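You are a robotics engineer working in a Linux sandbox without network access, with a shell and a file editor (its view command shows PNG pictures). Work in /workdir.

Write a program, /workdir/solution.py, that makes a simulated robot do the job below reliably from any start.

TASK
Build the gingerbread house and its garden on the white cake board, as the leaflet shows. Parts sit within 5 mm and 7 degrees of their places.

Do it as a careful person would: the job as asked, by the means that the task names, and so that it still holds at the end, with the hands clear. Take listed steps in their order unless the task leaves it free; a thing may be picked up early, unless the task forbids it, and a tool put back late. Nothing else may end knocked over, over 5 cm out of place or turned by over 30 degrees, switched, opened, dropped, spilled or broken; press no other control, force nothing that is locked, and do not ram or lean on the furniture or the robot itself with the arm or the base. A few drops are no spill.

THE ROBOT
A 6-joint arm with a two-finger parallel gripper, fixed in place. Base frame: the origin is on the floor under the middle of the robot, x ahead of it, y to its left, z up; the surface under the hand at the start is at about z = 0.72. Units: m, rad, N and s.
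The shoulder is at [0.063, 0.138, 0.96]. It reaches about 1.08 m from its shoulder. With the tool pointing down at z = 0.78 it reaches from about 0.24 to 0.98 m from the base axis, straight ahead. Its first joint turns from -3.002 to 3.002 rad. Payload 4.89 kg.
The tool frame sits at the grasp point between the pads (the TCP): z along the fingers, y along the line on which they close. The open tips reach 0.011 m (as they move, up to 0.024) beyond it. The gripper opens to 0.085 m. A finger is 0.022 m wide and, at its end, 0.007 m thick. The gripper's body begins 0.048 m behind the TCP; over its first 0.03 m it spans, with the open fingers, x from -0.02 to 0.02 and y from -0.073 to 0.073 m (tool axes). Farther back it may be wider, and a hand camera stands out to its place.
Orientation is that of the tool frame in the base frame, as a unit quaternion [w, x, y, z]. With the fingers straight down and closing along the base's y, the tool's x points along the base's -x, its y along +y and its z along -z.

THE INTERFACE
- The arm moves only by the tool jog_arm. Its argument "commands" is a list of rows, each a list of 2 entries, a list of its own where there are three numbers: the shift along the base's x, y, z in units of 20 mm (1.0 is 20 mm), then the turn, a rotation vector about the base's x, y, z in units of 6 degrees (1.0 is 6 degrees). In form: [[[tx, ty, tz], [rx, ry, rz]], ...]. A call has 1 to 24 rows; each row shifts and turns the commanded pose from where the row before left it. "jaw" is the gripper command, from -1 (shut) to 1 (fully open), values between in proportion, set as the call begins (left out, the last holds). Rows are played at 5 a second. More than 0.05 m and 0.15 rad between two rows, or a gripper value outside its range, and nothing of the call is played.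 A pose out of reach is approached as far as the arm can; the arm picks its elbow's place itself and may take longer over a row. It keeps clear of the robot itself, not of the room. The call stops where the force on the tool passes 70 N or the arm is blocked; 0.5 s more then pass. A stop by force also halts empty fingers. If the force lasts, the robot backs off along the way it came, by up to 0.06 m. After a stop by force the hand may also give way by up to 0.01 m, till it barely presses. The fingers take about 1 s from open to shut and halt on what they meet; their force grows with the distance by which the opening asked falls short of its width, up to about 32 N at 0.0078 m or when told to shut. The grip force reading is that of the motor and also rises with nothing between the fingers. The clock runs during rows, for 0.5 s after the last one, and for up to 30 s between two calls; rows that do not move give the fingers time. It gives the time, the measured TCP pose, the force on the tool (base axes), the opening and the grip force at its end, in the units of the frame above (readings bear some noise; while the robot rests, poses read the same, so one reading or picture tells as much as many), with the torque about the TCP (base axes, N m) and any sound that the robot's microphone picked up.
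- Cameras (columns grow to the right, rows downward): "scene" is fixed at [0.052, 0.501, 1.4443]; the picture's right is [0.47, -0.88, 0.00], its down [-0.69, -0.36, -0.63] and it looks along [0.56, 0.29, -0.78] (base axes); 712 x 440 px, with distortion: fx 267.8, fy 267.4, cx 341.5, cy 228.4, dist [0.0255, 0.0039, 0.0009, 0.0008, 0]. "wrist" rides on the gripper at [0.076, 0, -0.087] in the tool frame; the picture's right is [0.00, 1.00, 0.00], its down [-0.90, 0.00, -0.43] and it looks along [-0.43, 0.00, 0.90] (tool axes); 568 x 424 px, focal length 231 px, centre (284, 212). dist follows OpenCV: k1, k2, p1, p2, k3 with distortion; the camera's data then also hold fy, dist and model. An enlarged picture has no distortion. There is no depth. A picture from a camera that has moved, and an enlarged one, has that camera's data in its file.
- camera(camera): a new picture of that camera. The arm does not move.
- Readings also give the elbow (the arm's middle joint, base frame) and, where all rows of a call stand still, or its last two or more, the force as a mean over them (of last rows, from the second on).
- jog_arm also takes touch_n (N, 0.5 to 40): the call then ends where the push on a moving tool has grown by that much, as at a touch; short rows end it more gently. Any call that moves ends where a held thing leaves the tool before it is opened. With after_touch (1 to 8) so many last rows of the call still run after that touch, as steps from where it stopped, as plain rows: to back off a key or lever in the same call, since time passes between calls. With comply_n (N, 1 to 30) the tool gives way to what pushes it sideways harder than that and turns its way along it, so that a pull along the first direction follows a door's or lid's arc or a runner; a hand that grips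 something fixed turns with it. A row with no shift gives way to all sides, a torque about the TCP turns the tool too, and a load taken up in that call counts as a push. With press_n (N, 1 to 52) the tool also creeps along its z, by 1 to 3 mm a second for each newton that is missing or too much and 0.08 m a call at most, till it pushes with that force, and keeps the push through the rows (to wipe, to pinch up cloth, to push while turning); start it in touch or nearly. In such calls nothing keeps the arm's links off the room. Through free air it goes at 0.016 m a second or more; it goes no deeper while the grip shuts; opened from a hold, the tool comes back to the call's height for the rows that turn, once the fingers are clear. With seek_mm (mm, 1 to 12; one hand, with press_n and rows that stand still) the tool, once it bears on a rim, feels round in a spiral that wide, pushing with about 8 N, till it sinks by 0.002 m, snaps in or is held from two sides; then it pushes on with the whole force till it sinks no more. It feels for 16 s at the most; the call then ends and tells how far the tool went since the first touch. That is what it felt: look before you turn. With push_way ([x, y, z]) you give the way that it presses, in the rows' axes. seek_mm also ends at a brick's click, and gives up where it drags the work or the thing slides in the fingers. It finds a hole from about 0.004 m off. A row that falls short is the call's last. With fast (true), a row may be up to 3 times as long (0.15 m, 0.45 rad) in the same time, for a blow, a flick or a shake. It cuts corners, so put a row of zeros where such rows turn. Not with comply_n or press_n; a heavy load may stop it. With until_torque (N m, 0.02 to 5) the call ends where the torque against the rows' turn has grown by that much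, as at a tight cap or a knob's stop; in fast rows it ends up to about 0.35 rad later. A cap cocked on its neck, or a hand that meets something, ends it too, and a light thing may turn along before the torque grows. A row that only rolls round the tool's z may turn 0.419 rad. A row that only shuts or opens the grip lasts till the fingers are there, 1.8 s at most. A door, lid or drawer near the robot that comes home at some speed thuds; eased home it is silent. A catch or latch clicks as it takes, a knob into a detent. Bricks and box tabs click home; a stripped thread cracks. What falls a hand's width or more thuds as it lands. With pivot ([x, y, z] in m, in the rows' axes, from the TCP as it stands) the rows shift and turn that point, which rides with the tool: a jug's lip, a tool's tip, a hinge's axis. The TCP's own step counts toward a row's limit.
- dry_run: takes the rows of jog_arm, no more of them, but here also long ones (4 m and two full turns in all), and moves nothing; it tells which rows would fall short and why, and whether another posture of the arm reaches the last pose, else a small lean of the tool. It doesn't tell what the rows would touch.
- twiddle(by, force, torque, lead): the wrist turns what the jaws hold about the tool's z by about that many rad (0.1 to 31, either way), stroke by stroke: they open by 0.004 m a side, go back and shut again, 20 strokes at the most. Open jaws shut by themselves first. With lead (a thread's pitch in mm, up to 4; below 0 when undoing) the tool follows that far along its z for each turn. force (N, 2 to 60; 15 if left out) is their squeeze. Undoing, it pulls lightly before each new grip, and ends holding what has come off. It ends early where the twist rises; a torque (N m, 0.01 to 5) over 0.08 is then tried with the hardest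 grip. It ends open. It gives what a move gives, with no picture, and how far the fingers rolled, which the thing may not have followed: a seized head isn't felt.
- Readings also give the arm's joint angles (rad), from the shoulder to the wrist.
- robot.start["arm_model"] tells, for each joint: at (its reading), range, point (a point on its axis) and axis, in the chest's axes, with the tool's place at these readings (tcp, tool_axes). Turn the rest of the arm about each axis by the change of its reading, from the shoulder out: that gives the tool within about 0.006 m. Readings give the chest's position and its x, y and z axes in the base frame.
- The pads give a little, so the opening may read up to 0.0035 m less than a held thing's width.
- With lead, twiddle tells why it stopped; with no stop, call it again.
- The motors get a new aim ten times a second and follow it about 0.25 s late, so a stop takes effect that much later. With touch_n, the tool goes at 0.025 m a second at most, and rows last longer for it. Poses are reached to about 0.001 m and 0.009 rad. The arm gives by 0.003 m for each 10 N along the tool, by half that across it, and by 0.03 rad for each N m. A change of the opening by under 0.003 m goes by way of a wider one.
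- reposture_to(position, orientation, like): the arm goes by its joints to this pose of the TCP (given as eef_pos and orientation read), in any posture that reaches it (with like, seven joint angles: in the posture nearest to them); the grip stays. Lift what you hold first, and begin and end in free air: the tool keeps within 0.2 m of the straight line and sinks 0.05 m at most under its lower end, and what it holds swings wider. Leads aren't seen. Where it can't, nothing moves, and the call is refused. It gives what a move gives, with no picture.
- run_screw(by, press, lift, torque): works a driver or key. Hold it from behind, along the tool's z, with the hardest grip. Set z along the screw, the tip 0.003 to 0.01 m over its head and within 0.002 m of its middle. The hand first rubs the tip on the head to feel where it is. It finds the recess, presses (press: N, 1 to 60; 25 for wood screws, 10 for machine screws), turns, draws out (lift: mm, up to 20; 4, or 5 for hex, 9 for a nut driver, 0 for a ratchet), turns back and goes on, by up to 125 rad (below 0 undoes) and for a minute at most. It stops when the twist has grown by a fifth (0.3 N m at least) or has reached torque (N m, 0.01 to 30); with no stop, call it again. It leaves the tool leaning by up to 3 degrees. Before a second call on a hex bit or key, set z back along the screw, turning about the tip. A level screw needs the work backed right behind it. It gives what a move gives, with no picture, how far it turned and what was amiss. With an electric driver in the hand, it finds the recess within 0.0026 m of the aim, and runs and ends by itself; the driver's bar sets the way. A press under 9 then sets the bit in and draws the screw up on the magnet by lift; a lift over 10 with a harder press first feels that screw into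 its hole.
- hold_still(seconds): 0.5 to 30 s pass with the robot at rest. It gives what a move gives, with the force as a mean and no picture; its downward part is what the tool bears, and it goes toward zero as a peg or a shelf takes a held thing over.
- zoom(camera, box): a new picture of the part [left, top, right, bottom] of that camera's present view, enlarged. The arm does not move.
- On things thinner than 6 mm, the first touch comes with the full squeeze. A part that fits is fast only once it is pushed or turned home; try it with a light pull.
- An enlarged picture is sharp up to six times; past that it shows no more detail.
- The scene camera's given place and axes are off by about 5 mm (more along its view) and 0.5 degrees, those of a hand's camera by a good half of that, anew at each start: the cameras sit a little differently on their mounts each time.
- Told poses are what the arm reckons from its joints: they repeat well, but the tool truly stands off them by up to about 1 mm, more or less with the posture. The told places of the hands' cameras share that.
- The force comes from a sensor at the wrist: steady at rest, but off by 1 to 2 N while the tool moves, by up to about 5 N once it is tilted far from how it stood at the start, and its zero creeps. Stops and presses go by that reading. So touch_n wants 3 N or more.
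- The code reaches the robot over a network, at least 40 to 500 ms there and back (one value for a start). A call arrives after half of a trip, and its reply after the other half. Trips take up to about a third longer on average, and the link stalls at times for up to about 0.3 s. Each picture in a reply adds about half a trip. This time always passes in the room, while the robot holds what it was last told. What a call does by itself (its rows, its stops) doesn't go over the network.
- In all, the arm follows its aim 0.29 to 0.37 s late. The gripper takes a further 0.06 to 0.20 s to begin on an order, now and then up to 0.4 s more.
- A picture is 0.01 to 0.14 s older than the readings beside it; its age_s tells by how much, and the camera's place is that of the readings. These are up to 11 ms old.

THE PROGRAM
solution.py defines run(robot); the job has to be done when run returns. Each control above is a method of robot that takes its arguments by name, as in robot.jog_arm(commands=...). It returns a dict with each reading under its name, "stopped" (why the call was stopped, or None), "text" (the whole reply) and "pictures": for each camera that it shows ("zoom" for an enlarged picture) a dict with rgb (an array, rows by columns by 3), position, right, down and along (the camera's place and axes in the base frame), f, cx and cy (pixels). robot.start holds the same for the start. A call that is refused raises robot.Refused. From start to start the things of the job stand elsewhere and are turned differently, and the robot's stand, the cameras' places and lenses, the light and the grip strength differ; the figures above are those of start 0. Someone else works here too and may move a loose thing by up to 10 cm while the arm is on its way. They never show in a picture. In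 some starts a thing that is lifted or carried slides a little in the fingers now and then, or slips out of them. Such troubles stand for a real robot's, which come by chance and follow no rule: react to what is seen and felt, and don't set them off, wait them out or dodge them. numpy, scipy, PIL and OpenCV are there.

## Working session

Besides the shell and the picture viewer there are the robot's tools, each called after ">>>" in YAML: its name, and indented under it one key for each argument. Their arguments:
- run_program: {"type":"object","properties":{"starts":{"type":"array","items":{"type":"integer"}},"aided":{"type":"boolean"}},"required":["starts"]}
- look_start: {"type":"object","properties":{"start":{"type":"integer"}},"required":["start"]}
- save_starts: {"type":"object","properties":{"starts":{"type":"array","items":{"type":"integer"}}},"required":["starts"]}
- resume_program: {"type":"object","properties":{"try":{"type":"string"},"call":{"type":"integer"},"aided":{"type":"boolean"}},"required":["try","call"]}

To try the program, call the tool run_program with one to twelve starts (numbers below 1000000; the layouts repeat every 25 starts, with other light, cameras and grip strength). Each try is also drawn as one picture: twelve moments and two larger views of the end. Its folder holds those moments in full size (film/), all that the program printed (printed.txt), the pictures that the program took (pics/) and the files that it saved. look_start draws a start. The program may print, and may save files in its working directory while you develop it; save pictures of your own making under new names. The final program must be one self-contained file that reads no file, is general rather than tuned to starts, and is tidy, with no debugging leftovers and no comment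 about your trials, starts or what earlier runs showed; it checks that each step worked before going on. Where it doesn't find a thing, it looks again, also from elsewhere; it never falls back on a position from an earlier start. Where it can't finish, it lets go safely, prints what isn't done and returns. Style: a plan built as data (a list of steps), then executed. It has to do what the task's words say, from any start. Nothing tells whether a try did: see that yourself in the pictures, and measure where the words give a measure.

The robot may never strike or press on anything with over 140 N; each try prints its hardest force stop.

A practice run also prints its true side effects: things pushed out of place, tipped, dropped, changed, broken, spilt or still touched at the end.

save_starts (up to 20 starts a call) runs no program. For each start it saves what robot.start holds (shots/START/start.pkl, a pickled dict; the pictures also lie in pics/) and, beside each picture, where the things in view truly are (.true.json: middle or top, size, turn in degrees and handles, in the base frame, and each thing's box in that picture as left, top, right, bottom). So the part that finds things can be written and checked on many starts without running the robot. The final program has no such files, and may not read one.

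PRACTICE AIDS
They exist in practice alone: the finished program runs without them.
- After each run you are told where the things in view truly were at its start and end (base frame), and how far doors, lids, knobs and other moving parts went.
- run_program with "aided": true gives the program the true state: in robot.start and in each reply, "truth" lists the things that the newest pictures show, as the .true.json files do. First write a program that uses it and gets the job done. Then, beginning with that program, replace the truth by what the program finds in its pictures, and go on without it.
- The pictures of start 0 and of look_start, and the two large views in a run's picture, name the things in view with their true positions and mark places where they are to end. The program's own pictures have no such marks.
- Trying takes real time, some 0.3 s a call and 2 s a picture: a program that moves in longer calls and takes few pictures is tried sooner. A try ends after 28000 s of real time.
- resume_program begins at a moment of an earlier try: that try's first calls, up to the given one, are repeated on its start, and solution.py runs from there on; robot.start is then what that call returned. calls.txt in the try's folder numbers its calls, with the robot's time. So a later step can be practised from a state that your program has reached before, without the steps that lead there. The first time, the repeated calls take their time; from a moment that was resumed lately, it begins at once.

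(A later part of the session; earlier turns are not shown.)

View /workdir/pics/m.png

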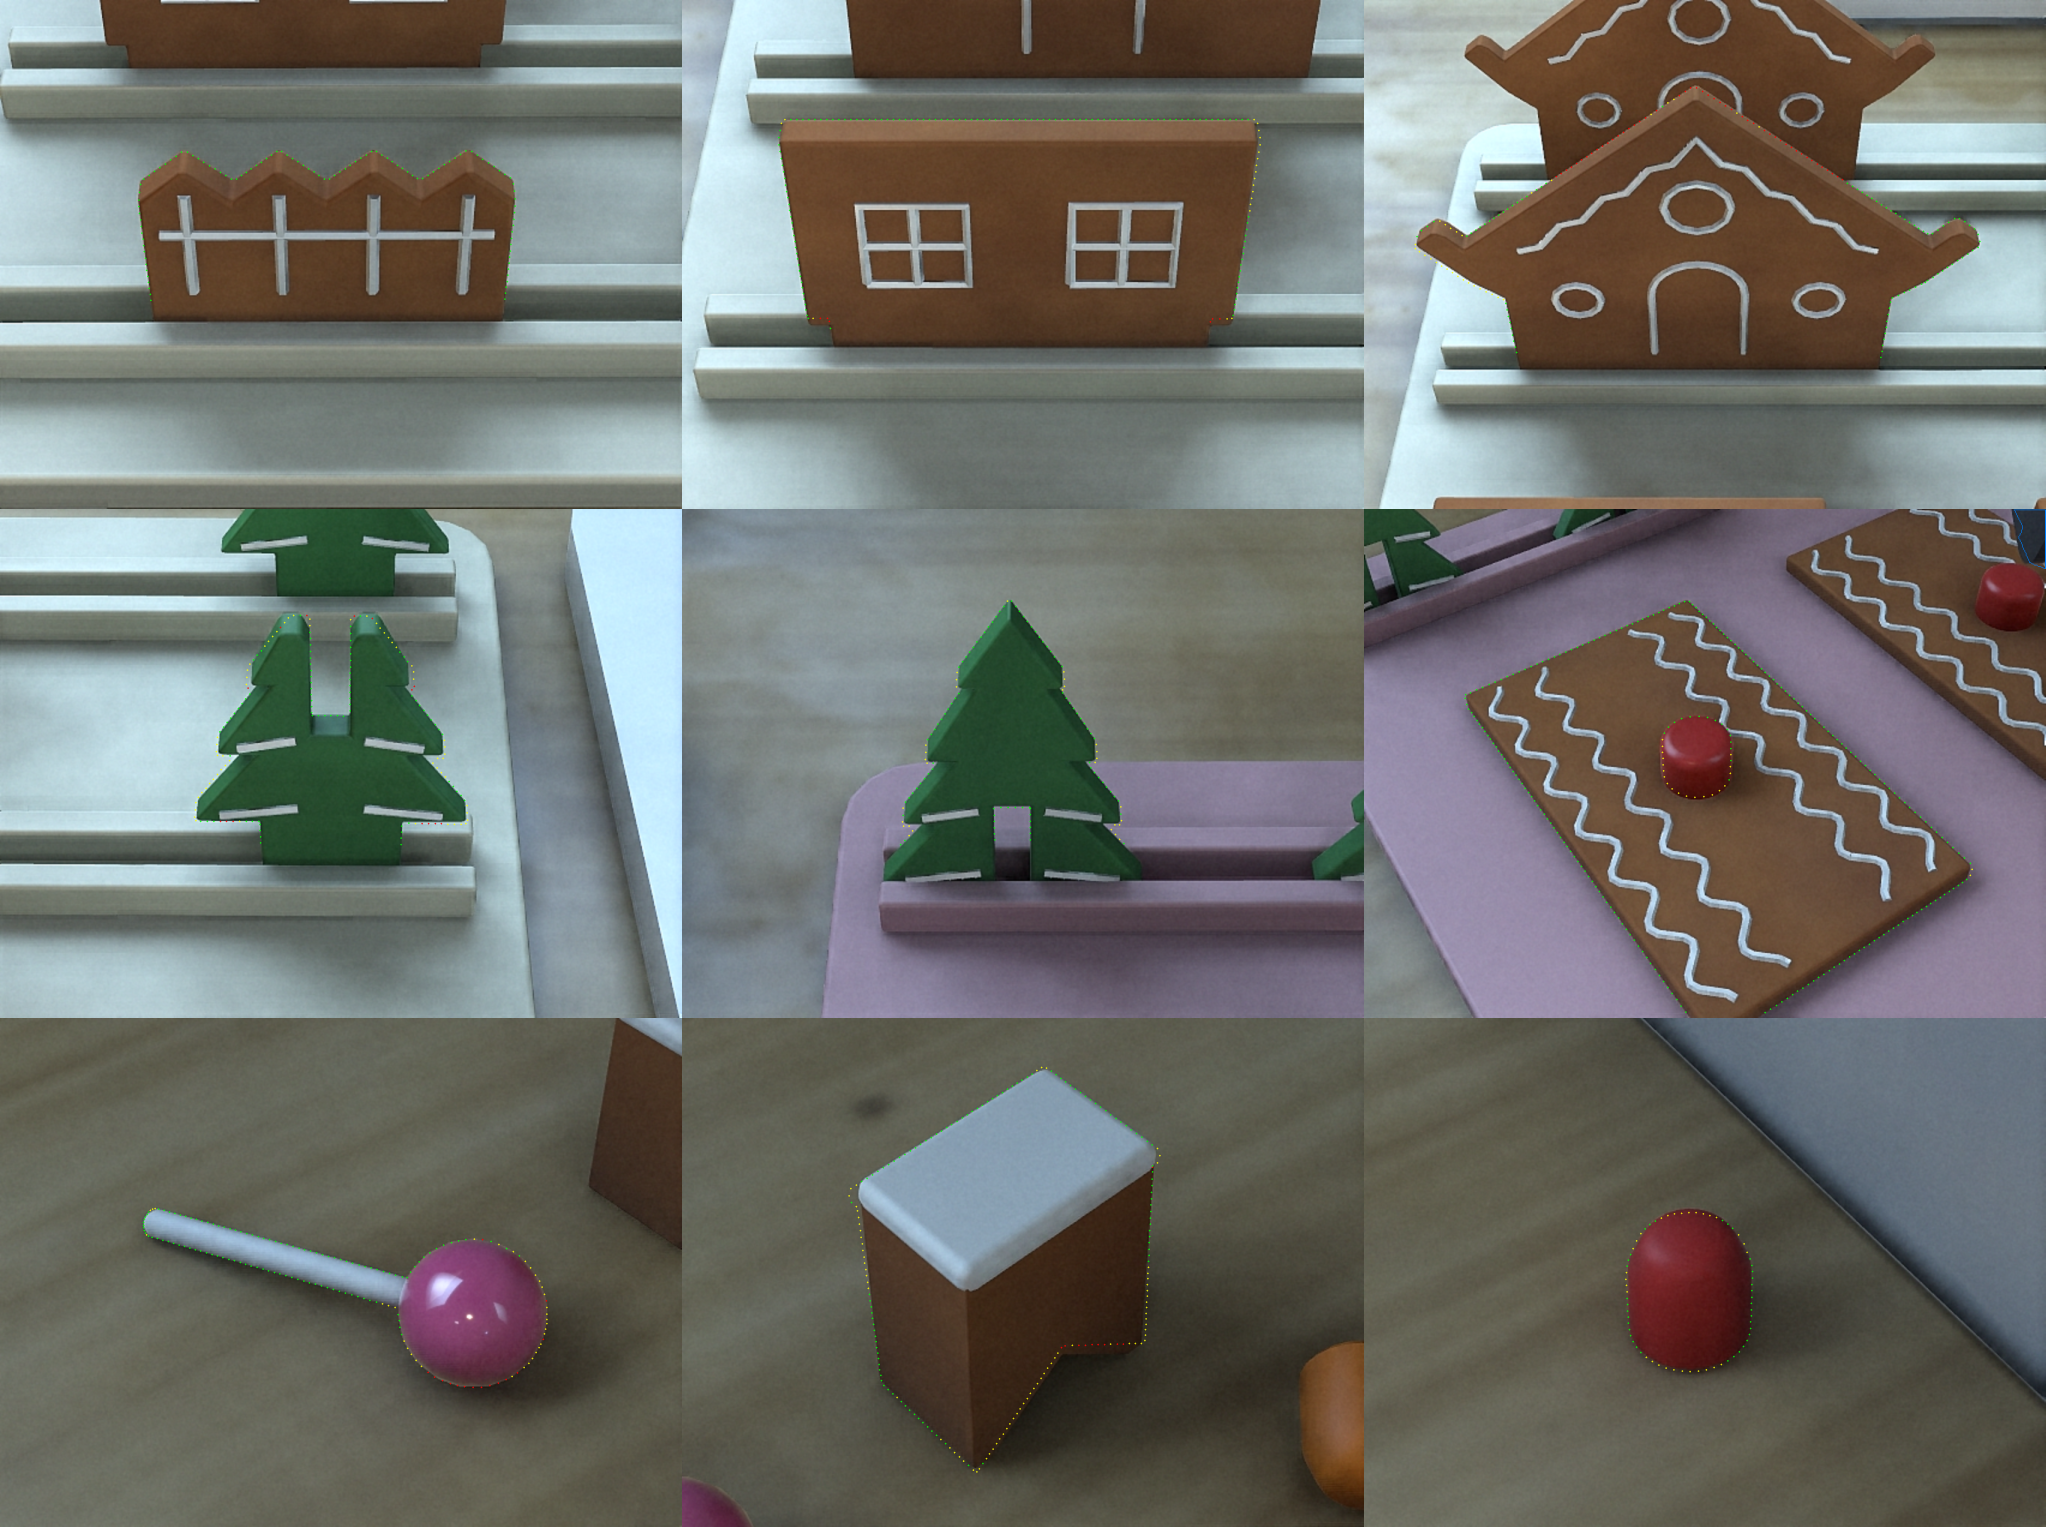

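```bash
cd /workdir; ls; ls src dev runs; cat src/a_geometry.py; cat src/b_parts.py
```

```text
dev
pics
runs
shots
show_truth.py
solution.py
src
start0
dev:
_built.py
base.py
colours.py
lib.py
meas_board.py
meas_board2.py
t1.py
vis.py

runs:
002_start1
004_start0
005_start0
006_start0
007_start0
008_start25
008_start26
008_start27
008_start28
008_start29
008_start30
008_start31
008_start32
008_start33

src:
a_geometry.py
b_parts.py
b_robot.py
c_vision.py
"""Builds the gingerbread house and its garden on the slotted cake board.

The hand camera finds the board and every part by fitting their known shapes to its pictures.
PLAN lists the leaflet's steps; each is planned against a model of the table, carried out and checked.
"""
from dataclasses import dataclass, field

import cv2
import numpy as np
from scipy.ndimage import gaussian_filter1d
from scipy.optimize import least_squares
from scipy.spatial import cKDTree
from scipy.spatial.transform import Rotation

MM = 0.001
DEG = np.pi / 180
UP = np.array([0.0, 0.0, 1.0])


class Trouble(Exception):
    """A move or a look did not go as it should."""


# ---------------------------------------------------------------- poses (4 x 4 matrices)

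def frame(axes=None, origin=(0, 0, 0)):
    pose = np.eye(4)
    if axes is not None:
        pose[:3, :3] = axes
    pose[:3, 3] = origin
    return pose


def shift(x, y, z):
    return frame(origin=(x, y, z))


def turn(x, y, z):
    return frame(Rotation.from_rotvec([x, y, z]).as_matrix())


def inverse(pose):
    return frame(pose[:3, :3].T, -pose[:3, :3].T @ pose[:3, 3])


def carry(pose, points):
    return np.asarray(points) @ pose[:3, :3].T + pose[:3, 3]


def moved(pose, by):
    return shift(*by) @ pose


def nudged(pose, step):
    """The pose after a shift and a turn (six numbers) in its own axes."""
    return pose @ shift(*step[:3]) @ turn(*step[3:])


def offset(start, end):
    """The step that nudges start to end."""
    between = inverse(start) @ end
    return np.r_[between[:3, 3], Rotation.from_matrix(between[:3, :3]).as_rotvec()]


def unit(vectors):
    return vectors / np.maximum(np.linalg.norm(vectors, axis=-1, keepdims=True), 1e-12)


def angle_between(a, b):
    return float(np.arccos(np.clip(unit(a) @ unit(b), -1, 1)))


def heading(vector):
    return float(np.arctan2(vector[1], vector[0]))


def level(angle):
    return np.array([np.cos(angle), np.sin(angle), 0.0])


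def wrapped(angle):
    return (angle + np.pi) % (2 * np.pi) - np.pi


def swing(a, b):
    """The smallest turn that takes direction a to direction b."""
    return turn(*(unit(np.cross(a, b)) * angle_between(a, b)))


# ---------------------------------------------------------------- solids

class Solid:
    """A closed surface through a stack of rings, all of one colour."""

    def __init__(self, rings, colour):
        rings = np.asarray(rings, float) * MM
        axis = unit(rings[-1].mean(0) - rings[0].mean(0))
        if np.cross(rings[0], np.roll(rings[0], -1, 0)).sum(0) @ axis < 0:
            rings = rings[:, ::-1]
        count, around = rings.shape[:2]
        index = np.arange(count * around).reshape(count, around)
        after = np.roll(index, -1, 1)
        self.colour, self.points, self.caps = colour, rings.reshape(-1, 3), (index[0], index[-1])
        self.quads = np.stack([index[:-1], after[:-1], after[1:], index[1:]], -1).reshape(-1, 4)
        corners = self.points[self.quads]
        sides = unit(np.cross(corners[:, 2] - corners[:, 0], corners[:, 3] - corners[:, 1]))
        self.normals = np.vstack([sides, -axis, axis])
        self.middles = np.vstack([corners.mean(1), rings[0].mean(0), rings[-1].mean(0)])
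        faces = np.vstack([np.full(around, len(sides)), index[:-1], np.full(around, len(sides) + 1)])
        along_rings = np.stack([index, after, faces[1:], faces[:-1]], -1)
        across_rings = np.stack([index[1:], index[:-1], index[:-1], np.roll(index[:-1], 1, 1)], -1)
        self.edges = np.vstack([along_rings.reshape(-1, 4), across_rings.reshape(-1, 4)])

    def facing(self, eye):
        return np.einsum("ij,ij->i", self.normals, eye - self.middles) > 0

    def rim(self, eye):
        """The ends of the edges that part the seen side from the hidden one, all in one sense."""
        seen = self.facing(eye)
        left, right = seen[self.edges[:, 2]], seen[self.edges[:, 3]]
        ends = np.where(left[:, None], self.edges[:, :2], self.edges[:, 1::-1])[left != right]
        return self.points[ends[:, 0]], self.points[ends[:, 1]]

    def paint(self, mask, pixels, eye):
        seen = self.facing(eye)
        fixed = np.round(np.clip(pixels - 0.5, -4000, 4000) * 16).astype(np.int32)
        for quad in self.quads[seen[:-2]]:
            cv2.fillConvexPoly(mask, fixed[quad], 1, shift=4)
        for cap, shown in zip(self.caps, seen[-2:]):
            if shown:
                cv2.fillPoly(mask, [fixed[cap]], 1, shift=4)

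    def cloud(self, gap):
        """Points all over the surface, about gap apart."""
        def ticks(length):
            return np.linspace(0, 1, int(length / gap) + 2)

        points = []
        for a, b, c, d in self.points[self.quads]:
            s, t = ticks(np.linalg.norm(b - a))[:, None, None], ticks(np.linalg.norm(d - a))[None, :, None]
            points.append(((a + s * (b - a)) * (1 - t) + (d + s * (c - d)) * t).reshape(-1, 3))
        flat = np.argsort(abs(self.normals[-1]))[:2]
        for cap in self.caps:
            ring = self.points[cap]
            low, high = ring.min(0), ring.max(0)
            grid = np.stack(np.meshgrid(*[np.arange(a, b + 1e-9, gap) for a, b in zip(low, high)]), -1).reshape(-1, 3)
            contour = (ring[:, flat] / MM).astype(np.float32)
            points.append(grid[[cv2.pointPolygonTest(contour, tuple(p[flat] / MM), False) >= 0 for p in grid]])
        points = np.vstack(points)
        return points[np.unique(np.round(points / (0.6 * gap)), axis=0, return_index=True)[1]]


def inset(outline, by):
    """A polygon drawn in by so much on every side."""
    along = unit(np.roll(outline, -1, 0) - outline)
    inward = along[:, ::-1] * [-1, 1] * np.sign(cv2.contourArea(outline.astype(np.float32), True))
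    before = np.roll(inward, 1, 0)
    return outline + by * (inward + before) / np.maximum(1 + (inward * before).sum(1), 0.6)[:, None]


def slab(outline, low, high, colour, bevel=0.0):
    """An outline in x and y, from z = low to high (mm)."""
    outline = np.asarray(outline, float)
    layers = [(bevel, low), (0, low + bevel), (0, high - bevel), (bevel, high)] if bevel else [(0, low), (0, high)]
    return Solid([np.c_[inset(outline, by), np.full(len(outline), z)] for by, z in layers], colour)


def upright(half_outline, thickness, colour, bevel=0.5):
    """A symmetric outline in x and z, given by its right half from the bottom up, so thick in y (mm)."""
    outline = list(half_outline) + [(-x, z) for x, z in reversed(half_outline) if x]
    flat = slab(outline, -thickness / 2, thickness / 2, colour, bevel)
    return Solid(flat.points.reshape(-1, len(outline), 3)[..., [0, 2, 1]] / MM, colour)


def circle(radius, at=(0, 0), corners=24):
    angles = np.arange(corners) * 2 * np.pi / corners
    return np.c_[np.cos(angles), np.sin(angles)] * radius + at


def rectangle(length, width, at=(0, 0), corner=0.0):
    signs = np.array([(1, 1), (-1, 1), (-1, -1), (1, -1)])
    middles = signs * (length / 2 - corner, width / 2 - corner) + at
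    if not corner:
        return middles
    arcs = np.tile(circle(corner, corners=16), (2, 1))
    return np.vstack([middle + arcs[4 * k:4 * k + 5] for k, middle in enumerate(middles)])


def lathe(profile, colour, at=(0, 0)):
    """A round solid from (radius, z) pairs (mm)."""
    return Solid([np.c_[circle(radius, at), np.full(24, z)] for radius, z in profile], colour)


# ---------------------------------------------------------------- the kit (mm)

BOARD_THICK, TRAY_THICK, RAIL_HIGH = 18 * MM, 9 * MM, 9 * MM
SLOT_DEEP, SLOT_WIDE, WELL_DEEP = 14, 6.65, 5
PITCH = 40 * DEG
RIDGE = 105 - SLOT_DEEP

SLOTS = ([rectangle(100.7, SLOT_WIDE, (0, y)) for y in (-8, 78)]
         + [rectangle(SLOT_WIDE, 70.7, (x, 35)) for x in (-47, 47)]
         + [rectangle(26.7, SLOT_WIDE, (x, -30)) for x in (-106, 106)]
         + [rectangle(60.7, SLOT_WIDE, (x, -92)) for x in (-85, 85)])
HOLES = [circle(2.96, (x, 75), 12) for x in (-112, 112)]
WELLS = [circle(9.77, (x, y), 16) for x in (-22, 22) for y in (-50, -88)]
BOARD_EDGE = rectangle(280, 220, corner=20)
TRAY_EDGE = rectangle(260, 280, corner=16)
RACK_ROWS = (-110, -45, 30, 105)


def rails(length, x, y):
    return [slab(rectangle(length, 6, (x, y + side)), 0, RAIL_HIGH / MM, None) for side in (-6.75, 6.75)]


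@dataclass(eq=False)
class Shape:
    """A kind of thing. Its origin is the middle of its underside; boards have theirs on top."""
    name: str
    solids: list
    flat: bool = False      # a biscuit that stands in a slot
    round: bool = False     # the same all round its z

    def __post_init__(self):
        self.colour = self.solids[0].colour
        self.corners = np.vstack([solid.points for solid in self.solids])
        self.high = self.corners[:, 2].max()
        self.middle = (self.corners.min(0) + self.corners.max(0)) / 2
        self.radius = np.linalg.norm(self.corners - self.middle, axis=1).max()
        self.cloud = np.vstack([solid.cloud(min(2 * MM + self.radius / 60, 5 * MM)) for solid in self.solids])


def biscuit(name, colour, half_outline):
    return Shape(name, [upright(half_outline, 6, colour)], flat=True)


def gumdrop(colour):
    profile = [(8.4, 0), (9, 0.6), (9, 12), (7.9, 15.9), (5, 18.9), (0.5, 20)]
    return Shape(colour + " gumdrop", [lathe(profile, colour)], round=True)


GABLE = biscuit("gable", "brown", [(50, 0), (50, 37.5), (58, 44), (69.6, 57.9), (63.9, 62.9), (58.2, 56.2), (0, 105)])
WALL = biscuit("wall", "brown", [(35, 0), (35, 14), (39, 14), (39, 60)])
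FENCE = biscuit("fence", "brown", [(30, 0), (30, 37), (22.5, 44), (15, 37), (7.5, 44), (0, 37)])
FOOT = biscuit("tree foot", "green", [(13, 0), (13, 20), (25, 20), (14, 38), (20, 38), (10, 55), (14, 55),
                                      (6.5, 67), (3.35, 67), (3.35, 43)])
TIP = biscuit("tree tip", "green", [(0, 29), (3.35, 29), (3.35, 0), (13, 0), (13, 6), (25, 6), (14, 24), (20, 24),
                                    (10, 41), (15, 41), (6, 59), (9, 59), (0, 75)])
ROOF = Shape("roof", [slab(rectangle(74, 120), 0, 6, "brown", 0.6),
                      lathe([(8.5, 6), (8.5, 17.5), (7, 19)], "red")])
CHIMNEY = Shape("chimney", [upright([(0, 14.3), (17, 0), (17, 39)], 22, "brown", 0.3),
                            slab(rectangle(35, 23), 39, 43, "white", 1.0)])
BALL, BALL_AT = 11.5, 60.5
LOLLIPOP = Shape("lollipop", [lathe([(BALL * np.sin(a), BALL_AT - BALL * np.cos(a))
                                     for a in np.linspace(0.2, 3.1, 13)], "pink"),
                              lathe([(2, 0), (2.5, 0.5), (2.5, 49.4)], "white")], round=True)
GUMDROPS = {colour: gumdrop(colour) for colour in ("red", "yellow", "orange", "purple")}

BOARD = Shape("cake board", [slab(BOARD_EDGE, -BOARD_THICK / MM, 0, "white")])
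RACK = Shape("cream board", [slab(TRAY_EDGE, -TRAY_THICK / MM, 0, "white")]
             + [rail for y in RACK_ROWS for rail in rails(236, 0, y)])
MAT = Shape("pink board", [slab(TRAY_EDGE, -TRAY_THICK / MM, 0, "mat")] + rails(144, -46, 105)
            + [lathe([(8.5, 0), (8.5, 16)], None, (x, 105)) for x in (58, 111)])
LEAFLET = Shape("leaflet", [upright([(210, 0), (210, 297)], 4, "white", 0)])
```

```bash
cd /workdir; cat src/b_robot.py; cat src/c_vision.py; cat dev/base.py; cat dev/lib.py
```

```text
# ---------------------------------------------------------------- the robot's shape

CAMERA = frame(Rotation.from_matrix(np.array([[0, -0.9026, -0.4305], [1, 0, 0], [0, -0.4305, 0.9026]])).as_matrix(),
               (0.0765, 0, -0.0866))
WIDE_FOCAL, WIDE_SIZE = 231.1, np.array([568, 424])
POINT_DOWN = frame(np.diag([-1.0, 1.0, -1.0]))
FULL_OPENING = 85 * MM


def tip_reach(opening):
    """How far the fingertips stand beyond the TCP; they swing forward as they shut."""
    return np.sqrt((57.5 * MM) ** 2 - (opening / 2 - 5.5 * MM) ** 2) - 33 * MM


def gripper_balls(opening):
    """Balls (x, y, z, radius in the tool's frame) that fill out the fingers, their links and the palm."""
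    half, tip = opening / 2 / MM, tip_reach(opening) / MM
    lever = 0.8 * (1 - opening / FULL_OPENING)
    pivot, knuckle = (half + 7.7, tip - 44.5), (half + 25.7, tip - 51)
    crank = (30.6 + 31.7 * np.cos(lever - 0.12), -83.5 + 31.7 * np.sin(lever - 0.12))
    links = [((half + 3.75, tip - 3.75), (half + 3.75, tip - 34), 11, 3.75),
             ((half + 10.5, tip - 15), (half + 11, tip - 42), 8, 3.75),
             (pivot, knuckle, 15, 6), (pivot, (13.2, -77.5), 19.5, 6.5), (knuckle, crank, 15, 6),
             (crank, (30.6, -83.5), 15, 7), ((28, -78), (0, -78), 30, 12)]
    balls = []
    for start, end, wide, radius in links:
        for y, z in np.linspace(start, end, int(np.linalg.norm(np.subtract(end, start)) / radius / 1.2) + 2):
            for x in np.linspace(radius - wide, wide - radius, int((wide - radius) / radius / 0.65) + 2):
                balls += [(x, y, z, radius), (x, -y, z, radius)]
    return np.array(balls) * MM


# ---------------------------------------------------------------- pictures

# Where each material lies in the plane of log(red / green), log(blue / green), with the cake board at 0, 0.
TINTS = {
    "brown": [(0.27, -0.21), (0.62, -0.21), (1.15, -0.6), (1.0, -1.1), (0.66, -0.93)],
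    "green": [(-0.1, -0.22), (-0.5, -0.1), (-1.4, -0.6), (-0.8, -1.4), (0.0, -0.8)],
    "red": [(0.72, 0.04), (2.6, 0.35), (2.6, -0.9), (1.2, -0.5), (0.72, -0.22)],
    "pink": [(0.56, 0.07), (1.6, 0.22), (1.6, 0.9), (0.5, 0.33)],
    "purple": [(0.05, 0.3), (0.38, 0.28), (1.3, 1.0), (0.5, 1.7)],
    "orange": [(0.45, -0.82), (0.66, -0.93), (1.2, -1.2), (1.2, -2.6), (0.55, -2.6)],
    "yellow": [(0.0, -0.7), (0.3, -0.75), (0.44, -0.95), (0.54, -2.6), (0.0, -2.6)],
    "mat": [(0.12, 0.14), (0.12, -0.05), (0.35, -0.19), (0.55, -0.15), (0.52, 0.2)],
}
TINT_STEP, TINT_CELLS = 0.01, 600


def tint_table(polygon):
    """How surely a tint is that material's, from 0 to 1."""
    inside = np.zeros((TINT_CELLS, TINT_CELLS), np.uint8)
    cv2.fillPoly(inside, [np.round(np.array(polygon) / TINT_STEP + TINT_CELLS / 2).astype(np.int32)], 1)
    depth = cv2.distanceTransform(inside, cv2.DIST_L2, 3) - cv2.distanceTransform(1 - inside, cv2.DIST_L2, 3)
    return 0.5 + 0.5 * np.tanh(depth * TINT_STEP / 0.045)


TINT_TABLES = {name: tint_table(polygon) for name, polygon in TINTS.items()}


def tint_of(rgb):
    logs = np.log(np.maximum(rgb, 0) + 3)
    return logs[..., [0, 2]] - logs[..., 1:2]


class Lens:
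    """What has been learnt about the hand camera: its true seat and its white."""

    def __init__(self):
        self.seat = np.eye(4)
        self.white = np.array([-0.1, 0.1])

    def likeness(self, rgb, colour):
        cells = np.clip((tint_of(rgb) - self.white) / TINT_STEP + TINT_CELLS / 2 + 0.5, 0, TINT_CELLS - 1).astype(int)
        return TINT_TABLES[colour][cells[..., 1], cells[..., 0]]


class View:
    """One picture of the hand camera."""

    def __init__(self, picture, lens, opening):
        self.lens, self.f, self.centre = lens, picture["f"], np.array([picture["cx"], picture["cy"]])
        axes = np.column_stack([picture[name] for name in ("right", "down", "along")])
        self.told = frame(Rotation.from_matrix(axes).as_matrix(), picture["position"])
        self.rgb = picture["rgb"].astype(np.float32)
        self.size = np.array(self.rgb.shape[1::-1])
        self.hand = self.hand_mask(opening)
        self.masks = {}

    @property
    def pose(self):
        return self.told @ self.lens.seat

    def pixels(self, seen):
        return self.centre + self.f * seen[..., :2] / np.maximum(seen[..., 2:], 5 * MM)

    def project(self, points):
        return self.pixels(carry(inverse(self.pose), points))

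    def scale(self, point):
        """Pixels to the metre at that point."""
        return self.f / max(carry(inverse(self.pose), point)[2], 0.02)

    def on_plane(self, pixels, z):
        rays = np.concatenate([(pixels - self.centre) / self.f, np.ones(np.shape(pixels)[:-1] + (1,))], -1)
        rays, eye = rays @ self.pose[:3, :3].T, self.pose[:3, 3]
        return eye + rays * (z - eye[2]) / np.minimum(rays[..., 2:], -0.02)

    def blank(self):
        return np.zeros(self.rgb.shape[:2], np.uint8)

    def hand_mask(self, opening):
        mask = self.blank()
        balls = gripper_balls(opening)
        seen = carry(inverse(CAMERA @ self.lens.seat), balls[:, :3])
        angles = np.arange(8) * np.pi / 4
        for middle, radius in zip(seen, balls[:, 3] * 1.1 + 0.5 * MM):
            if middle[2] > radius + 10 * MM:
                side = unit(np.cross(middle, [0, 1, 0]))
                ring = np.outer(np.cos(angles), side) + np.outer(np.sin(angles), unit(np.cross(middle, side)))
                cv2.fillConvexPoly(mask, np.clip(self.pixels(middle + radius * ring), -4000, 4000).astype(np.int32), 1)
        return mask

    def read(self, image, pixels, outside=0):
        """The image's values at a grid of pixel places."""
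        places = (pixels - 0.5).astype(np.float32)
        return cv2.remap(image, places[..., 0], places[..., 1], cv2.INTER_LINEAR, borderValue=outside)

    def at(self, mask, pixels, outside=1):
        inside = ((pixels >= 0) & (pixels < self.size)).all(-1)
        cells = np.clip(pixels, 0, self.size - 1).astype(int)
        return np.where(inside, mask[cells[..., 1], cells[..., 0]], outside)

    def shows(self, colour):
        """How surely each pixel has that colour."""
        if colour not in self.masks:
            self.masks[colour] = self.lens.likeness(cv2.GaussianBlur(self.rgb, (0, 0), 1.0), colour) * (1 - self.hand)
        return self.masks[colour]

    def silhouette(self, solids, pose, mask=None):
        mask = self.blank() if mask is None else mask
        local = inverse(self.pose) @ pose
        for solid in solids:
            seen = carry(local, solid.points)
            if seen[:, 2].min() > 10 * MM:
                solid.paint(mask, self.pixels(seen), inverse(local)[:3, 3])
        return mask


# ---------------------------------------------------------------- fitting shapes to pictures

@dataclass
class Marks:
    """Points of a shape's outline, and where a picture has that outline."""
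    view: View
    points: np.ndarray
    normals: np.ndarray
    found: np.ndarray
    weights: np.ndarray

    def errors(self, pose):
        return ((self.view.project(carry(pose, self.points)) - self.found) * self.normals).sum(1)


def spread(view, pose, starts, ends, gap=5.0):
    """Points along edges, a few pixels apart, with their pixels and the edges' normals in the picture."""
    run = view.project(carry(pose, ends)) - view.project(carry(pose, starts))
    length = np.minimum(np.linalg.norm(run, axis=1), 2000)
    counts = np.where(length > 0.7, np.maximum(length // gap, 1), 0).astype(int)
    edge = np.repeat(np.arange(len(counts)), counts)
    share = (np.arange(len(edge)) - (np.cumsum(counts) - counts)[edge] + 0.5) / counts[edge]
    points = starts[edge] + share[:, None] * (ends - starts)[edge]
    return points, view.project(carry(pose, points)), unit(run[edge][:, ::-1] * [-1, 1])


def find_edges(view, points, pixels, normals, reach, judge):
    """Along each normal, the sharpest step that judge(inside, outside) takes for the one sought."""
    if not len(points):
        return Marks(view, points, normals, pixels, np.zeros(0))
    side = 5
    steps = 0.5 * np.arange(-int(2 * reach) - 2 * side, int(2 * reach) + 2 * side + 1)
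    places = pixels[:, None] + normals[:, None] * steps[None, :, None]
    across = normals[:, None, ::-1] * [-1, 1]
    profile = sum(view.read(view.rgb, places + k * across) for k in (-1.0, 0.0, 1.0)) / 3
    smooth = gaussian_filter1d(profile, 1.6, axis=1)
    trust = judge(smooth[:, :-2 * side], smooth[:, 2 * side:])
    slope = np.linalg.norm(gaussian_filter1d(profile, 1.6, axis=1, order=1), axis=2)[:, side:-side]
    steps = steps[side:-side]
    peaks = (slope >= np.roll(slope, 1, 1)) & (slope > np.roll(slope, -1, 1)) & (abs(steps) <= reach)
    contrast = slope / (smooth[:, side:-side].mean(2) + 10)
    score = peaks * trust * np.sqrt(contrast) * (1 - 0.5 * (steps / (reach + side)) ** 2)
    row, best = np.arange(len(points)), np.clip(score.argmax(1), 1, len(steps) - 2)
    before, top, after = slope[row, best - 1], slope[row, best], slope[row, best + 1]
    place = steps[best] + 0.25 * np.clip((before - after) / np.minimum(before - 2 * top + after, -1e-6), -1, 1)
    weights = (score[row, best] > 0) * trust[row, best] * np.clip(contrast[row, best] / 0.015, 0, 1)
    return Marks(view, points, normals, pixels + normals * place[:, None], weights * (weights > 0.15))


def colour_judge(lens, colour):
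    def judge(inside, outside):
        if colour == "white":
            return 1 - np.maximum(lens.likeness(inside, "brown"), lens.likeness(inside, "mat"))
        return np.clip(1.6 * (lens.likeness(inside, colour) - lens.likeness(outside, colour)), 0, 1)
    return judge


def darker_inside(inside, outside):
    return np.clip((np.log((outside.mean(-1) + 5) / (inside.mean(-1) + 5)) - 0.03) / 0.1, 0, 1)


def unhidden(view, hidden, pixels, normals):
    margin = ((pixels > 4) & (pixels < view.size - 4)).all(1)
    return margin & ~np.any([view.at(hidden, pixels + k * normals) for k in (-3, 0, 3)], 0)


def outline_marks(view, solids, pose, reach, hidden, floor=-np.inf):
    """Marks on the outlines of solids, but for what is hidden or lower than floor."""
    eye, marks = carry(inverse(pose), view.pose[:3, 3]), []
    whole = view.silhouette(solids, pose)
    for solid in solids:
        points, pixels, normals = spread(view, pose, *solid.rim(eye))
        own = view.silhouette([solid], pose) if solid.colour == "red" and len(solids) > 1 else whole
        keep = unhidden(view, hidden, pixels, normals) & (view.at(own, pixels + 2 * normals) == 0)
        keep &= carry(pose, points)[:, 2] > floor
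        marks.append(find_edges(view, points[keep], pixels[keep], normals[keep], reach,
                                colour_judge(view.lens, solid.colour)))
    return marks


def board_marks(view, pose, reach, hidden):
    """Marks on the rims of the cake board's slots, holes and wells."""
    rims = [np.c_[rim, np.zeros(len(rim))] * MM for rim in SLOTS + HOLES + WELLS]
    points, pixels, normals = spread(view, pose, np.vstack(rims), np.vstack([np.roll(rim, -1, 0) for rim in rims]))
    keep = unhidden(view, hidden, pixels, normals)
    return [find_edges(view, points[keep], pixels[keep], normals[keep], reach, darker_inside)]


@dataclass
class Fit:
    pose: np.ndarray
    share: float        # of the outline that should show, how much was found in place
    count: int          # outline points found in place
    doubt: np.ndarray   # what the pictures leave open, as slack is given

    def good(self, share=0.5, count=15):
        return self.share >= share and self.count >= count


def fit(pose, views, marker, slack, reaches, about):
    """Moves a pose till the marks of marker(view, pose, reach in pixels) lie on its outline.

    slack says how far it is likely to be off, in shifts and turns in the axes of about; reaches (m) narrow the search.
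    """
    start, step, weight = pose, np.zeros(6), 1 / np.asarray(slack, float) ** 2
    axes, marks, normal = about[:3, :3], [], np.diag(weight)
    scales = {view: view.scale(about[:3, 3]) for view in views}
    for reach in reaches:
        marks = [m for view in views for m in marker(view, pose, float(np.clip(reach * scales[view], 2, 45)))]
        for _ in range(4):
            normal, pull = np.diag(weight), -weight * step
            for m in marks:
                camera, world = m.view.pose, carry(pose, m.points)
                seen = carry(inverse(camera), world)
                slope = np.c_[m.normals, -(m.normals * seen[:, :2]).sum(1) / seen[:, 2]] * m.view.f / seen[:, 2:]
                slope = slope @ camera[:3, :3].T
                rows = np.c_[slope @ axes, np.cross(world - carry(about, step[:3]), slope) @ axes]
                errors, width = m.errors(pose), max(0.7, reach * scales[m.view] / 3)
                trust = m.weights / (1 + (errors / width) ** 2) ** 2 / (4 + width ** 2)
                normal = normal + rows.T @ (rows * trust[:, None])
                pull = pull - rows.T @ (errors * trust)
            step = step + np.linalg.solve(normal, pull)
            pose = nudged(about, step) @ inverse(about) @ start
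    close = [(m.weights > 0) & (abs(m.errors(pose)) < max(1.2, 0.45 * MM * scales[m.view])) for m in marks]
    close = np.concatenate(close + [np.zeros(0, bool)])
    return Fit(pose, close.sum() / max(len(close), 1), int(close.sum()), np.sqrt(np.diag(np.linalg.inv(normal))))


def slack_of(shifts, turns):
    """Six slacks from millimetres and degrees."""
    return np.r_[np.broadcast_to(shifts, 3) * MM, np.broadcast_to(turns, 3) * DEG]


def fit_shape(shape, pose, views, slack, reaches, hidden=None, floor=-np.inf, about=None):
    def marker(view, trial, reach):
        return outline_marks(view, shape.solids, trial, reach, hidden[view] if hidden else view.hand, floor)
    about = frame(origin=carry(pose, shape.middle)) if about is None else about
    return fit(pose, views, marker, slack, np.array(reaches) * MM, about)


def fit_board(pose, views, slack, reaches, hidden=None):
    def marker(view, trial, reach):
        return board_marks(view, trial, reach, hidden[view] if hidden else view.hand)
    return fit(pose, views, marker, slack, np.array(reaches) * MM, pose)
import numpy as np, cv2, pickle, math
from scipy.spatial.transform import Rotation as Rot

def quat_R(q): return Rot.from_quat([q[1],q[2],q[3],q[0]]).as_matrix()
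def Rz(a): return Rot.from_rotvec([0,0,a]).as_matrix()
DOWN=np.diag([-1.,1,-1])
CAM_P=np.array([0.076,0,-0.087]); CAM_A=np.array([-0.43,0,0.903])
class Arm:
    def __init__(s,robot):
        s.r=robot; s.last=robot.start; s.p=np.array(robot.start['eef_pos']); s.R=quat_R(robot.start['orientation']); s.n=0
    def move(s,p,R=None,step=0.04,rstep=0.13,**kw):
        R=s.R if R is None else R
        d=np.array(p)-s.p; w=Rot.from_matrix(R@s.R.T).as_rotvec()
        n=max(1,int(np.ceil(max(np.linalg.norm(d)/step,np.linalg.norm(w)/rstep))))
        row=[list(d/n/0.02),list(np.degrees(w)/n/6)]
        while n>0:
            k=min(n,24); n-=k
            s.last=s.r.jog_arm(commands=[row]*k,**kw)
        s.p=np.array(p,float); s.R=R
        if s.last['stopped']: print('stopped',s.last['stopped'])
        return s.last
    def look(s,target,dist,az,el):
        """camera looks at target from dist; az: heading of view; el: angle below the horizon"""
        a=np.array([np.cos(az)*np.cos(el),np.sin(az)*np.cos(el),-np.sin(el)])
        pitch=(np.pi/2-el)-np.arctan2(0.43,0.903)
        R=Rz(az)@Rot.from_rotvec([0,-pitch,0]).as_matrix()@DOWN
        return s.move(np.array(target)-a*dist-R@CAM_P,R)
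    def save(s,rep,name):
        pickle.dump(rep,open(f'{name}.pkl','wb'))
    def proj(s,P):
        R=quat_R(s.last['orientation']); c=np.array(s.last['eef_pos'])+R@CAM_P
        d=R.T@(np.array(P)-c); z=d@CAM_A
        return 284+231.1*d[1]/z, 212+231.1*(d@np.array([-0.903,0,-0.43]))/z, z
    def zoomat(s,P,width):
        x,y,z=s.proj(P); w=max(231.1*width/z,568/6); h=w*424/568
        x=np.clip(x,w/2,568-w/2); y=np.clip(y,h/2,424-h/2)
        return s.r.zoom(camera='wrist',box=[float(x-w/2),float(y-h/2),float(x+w/2),float(y+h/2)])
def uv(u,v,z): return np.array([(u+v)/2**.5,(v-u)/2**.5,z])
def ik(p,R):
    z=R[:,2]; W=np.array(p)-0.2421*z-[0.06,0,0.96]; r=np.hypot(W[0],W[1])
    q1=np.arctan2(W[1],W[0])-np.arcsin(0.134/r); rh=np.array([np.cos(q1),np.sin(q1),0]); t=np.array([-rh[1],rh[0],0])
    e=np.cross(z,t); e/=np.linalg.norm(e); w=W-0.1*e; a,b=w@rh,w[2]; d=np.hypot(a,b)
    c=(d*d-0.425**2-0.392**2)/(2*0.425*0.392); q4=np.arccos(np.clip(c,-1,1))
    q2=np.arctan2(a,b)-np.arctan2(0.392*np.sin(q4),0.425+0.392*np.cos(q4))
    phi=np.arctan2(-e[2],e@rh)
    return np.array([q1,q2,0,q4,q2+q4-phi,np.arccos(z@t),np.arctan2(np.cross(-e,R[:,0])@z,-e@R[:,0])])
import glob,sys,os
sys.path.insert(0,'/workdir/dev')
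_src=''.join(open(p).read() for p in sorted(glob.glob('/workdir/src/*.py')))
open('/workdir/dev/_built.py','w').write(_src)
from _built import *
import vis,json,time
def overlay(view,marks_or_none,pose,solids=None,gain=1.4,z=2):
    im=cv2.resize(np.clip(view.rgb[:,:,::-1]*gain,0,255).astype(np.uint8),None,fx=z,fy=z,interpolation=cv2.INTER_LINEAR)
    for c in cv2.findContours(view.hand,cv2.RETR_LIST,cv2.CHAIN_APPROX_NONE)[0]: cv2.polylines(im,[c*z],True,(255,128,0),1)
    for m in marks_or_none:
        u=view.project(carry(pose,m.points)); e=m.errors(pose)
        for p,w,ee in zip(u,m.weights,e):
            cv2.circle(im,(int(p[0]*z),int(p[1]*z)),1,(0,255,0) if w>0 and abs(ee)<1.2 else (0,255,255) if w>0 else (0,0,255),-1)
    return im
def show(T): return (T[:3,3]*1e3).round(2).tolist(), np.degrees(Rotation.from_matrix(T[:3,:3]).as_euler('xyz')).round(2).tolist()
```

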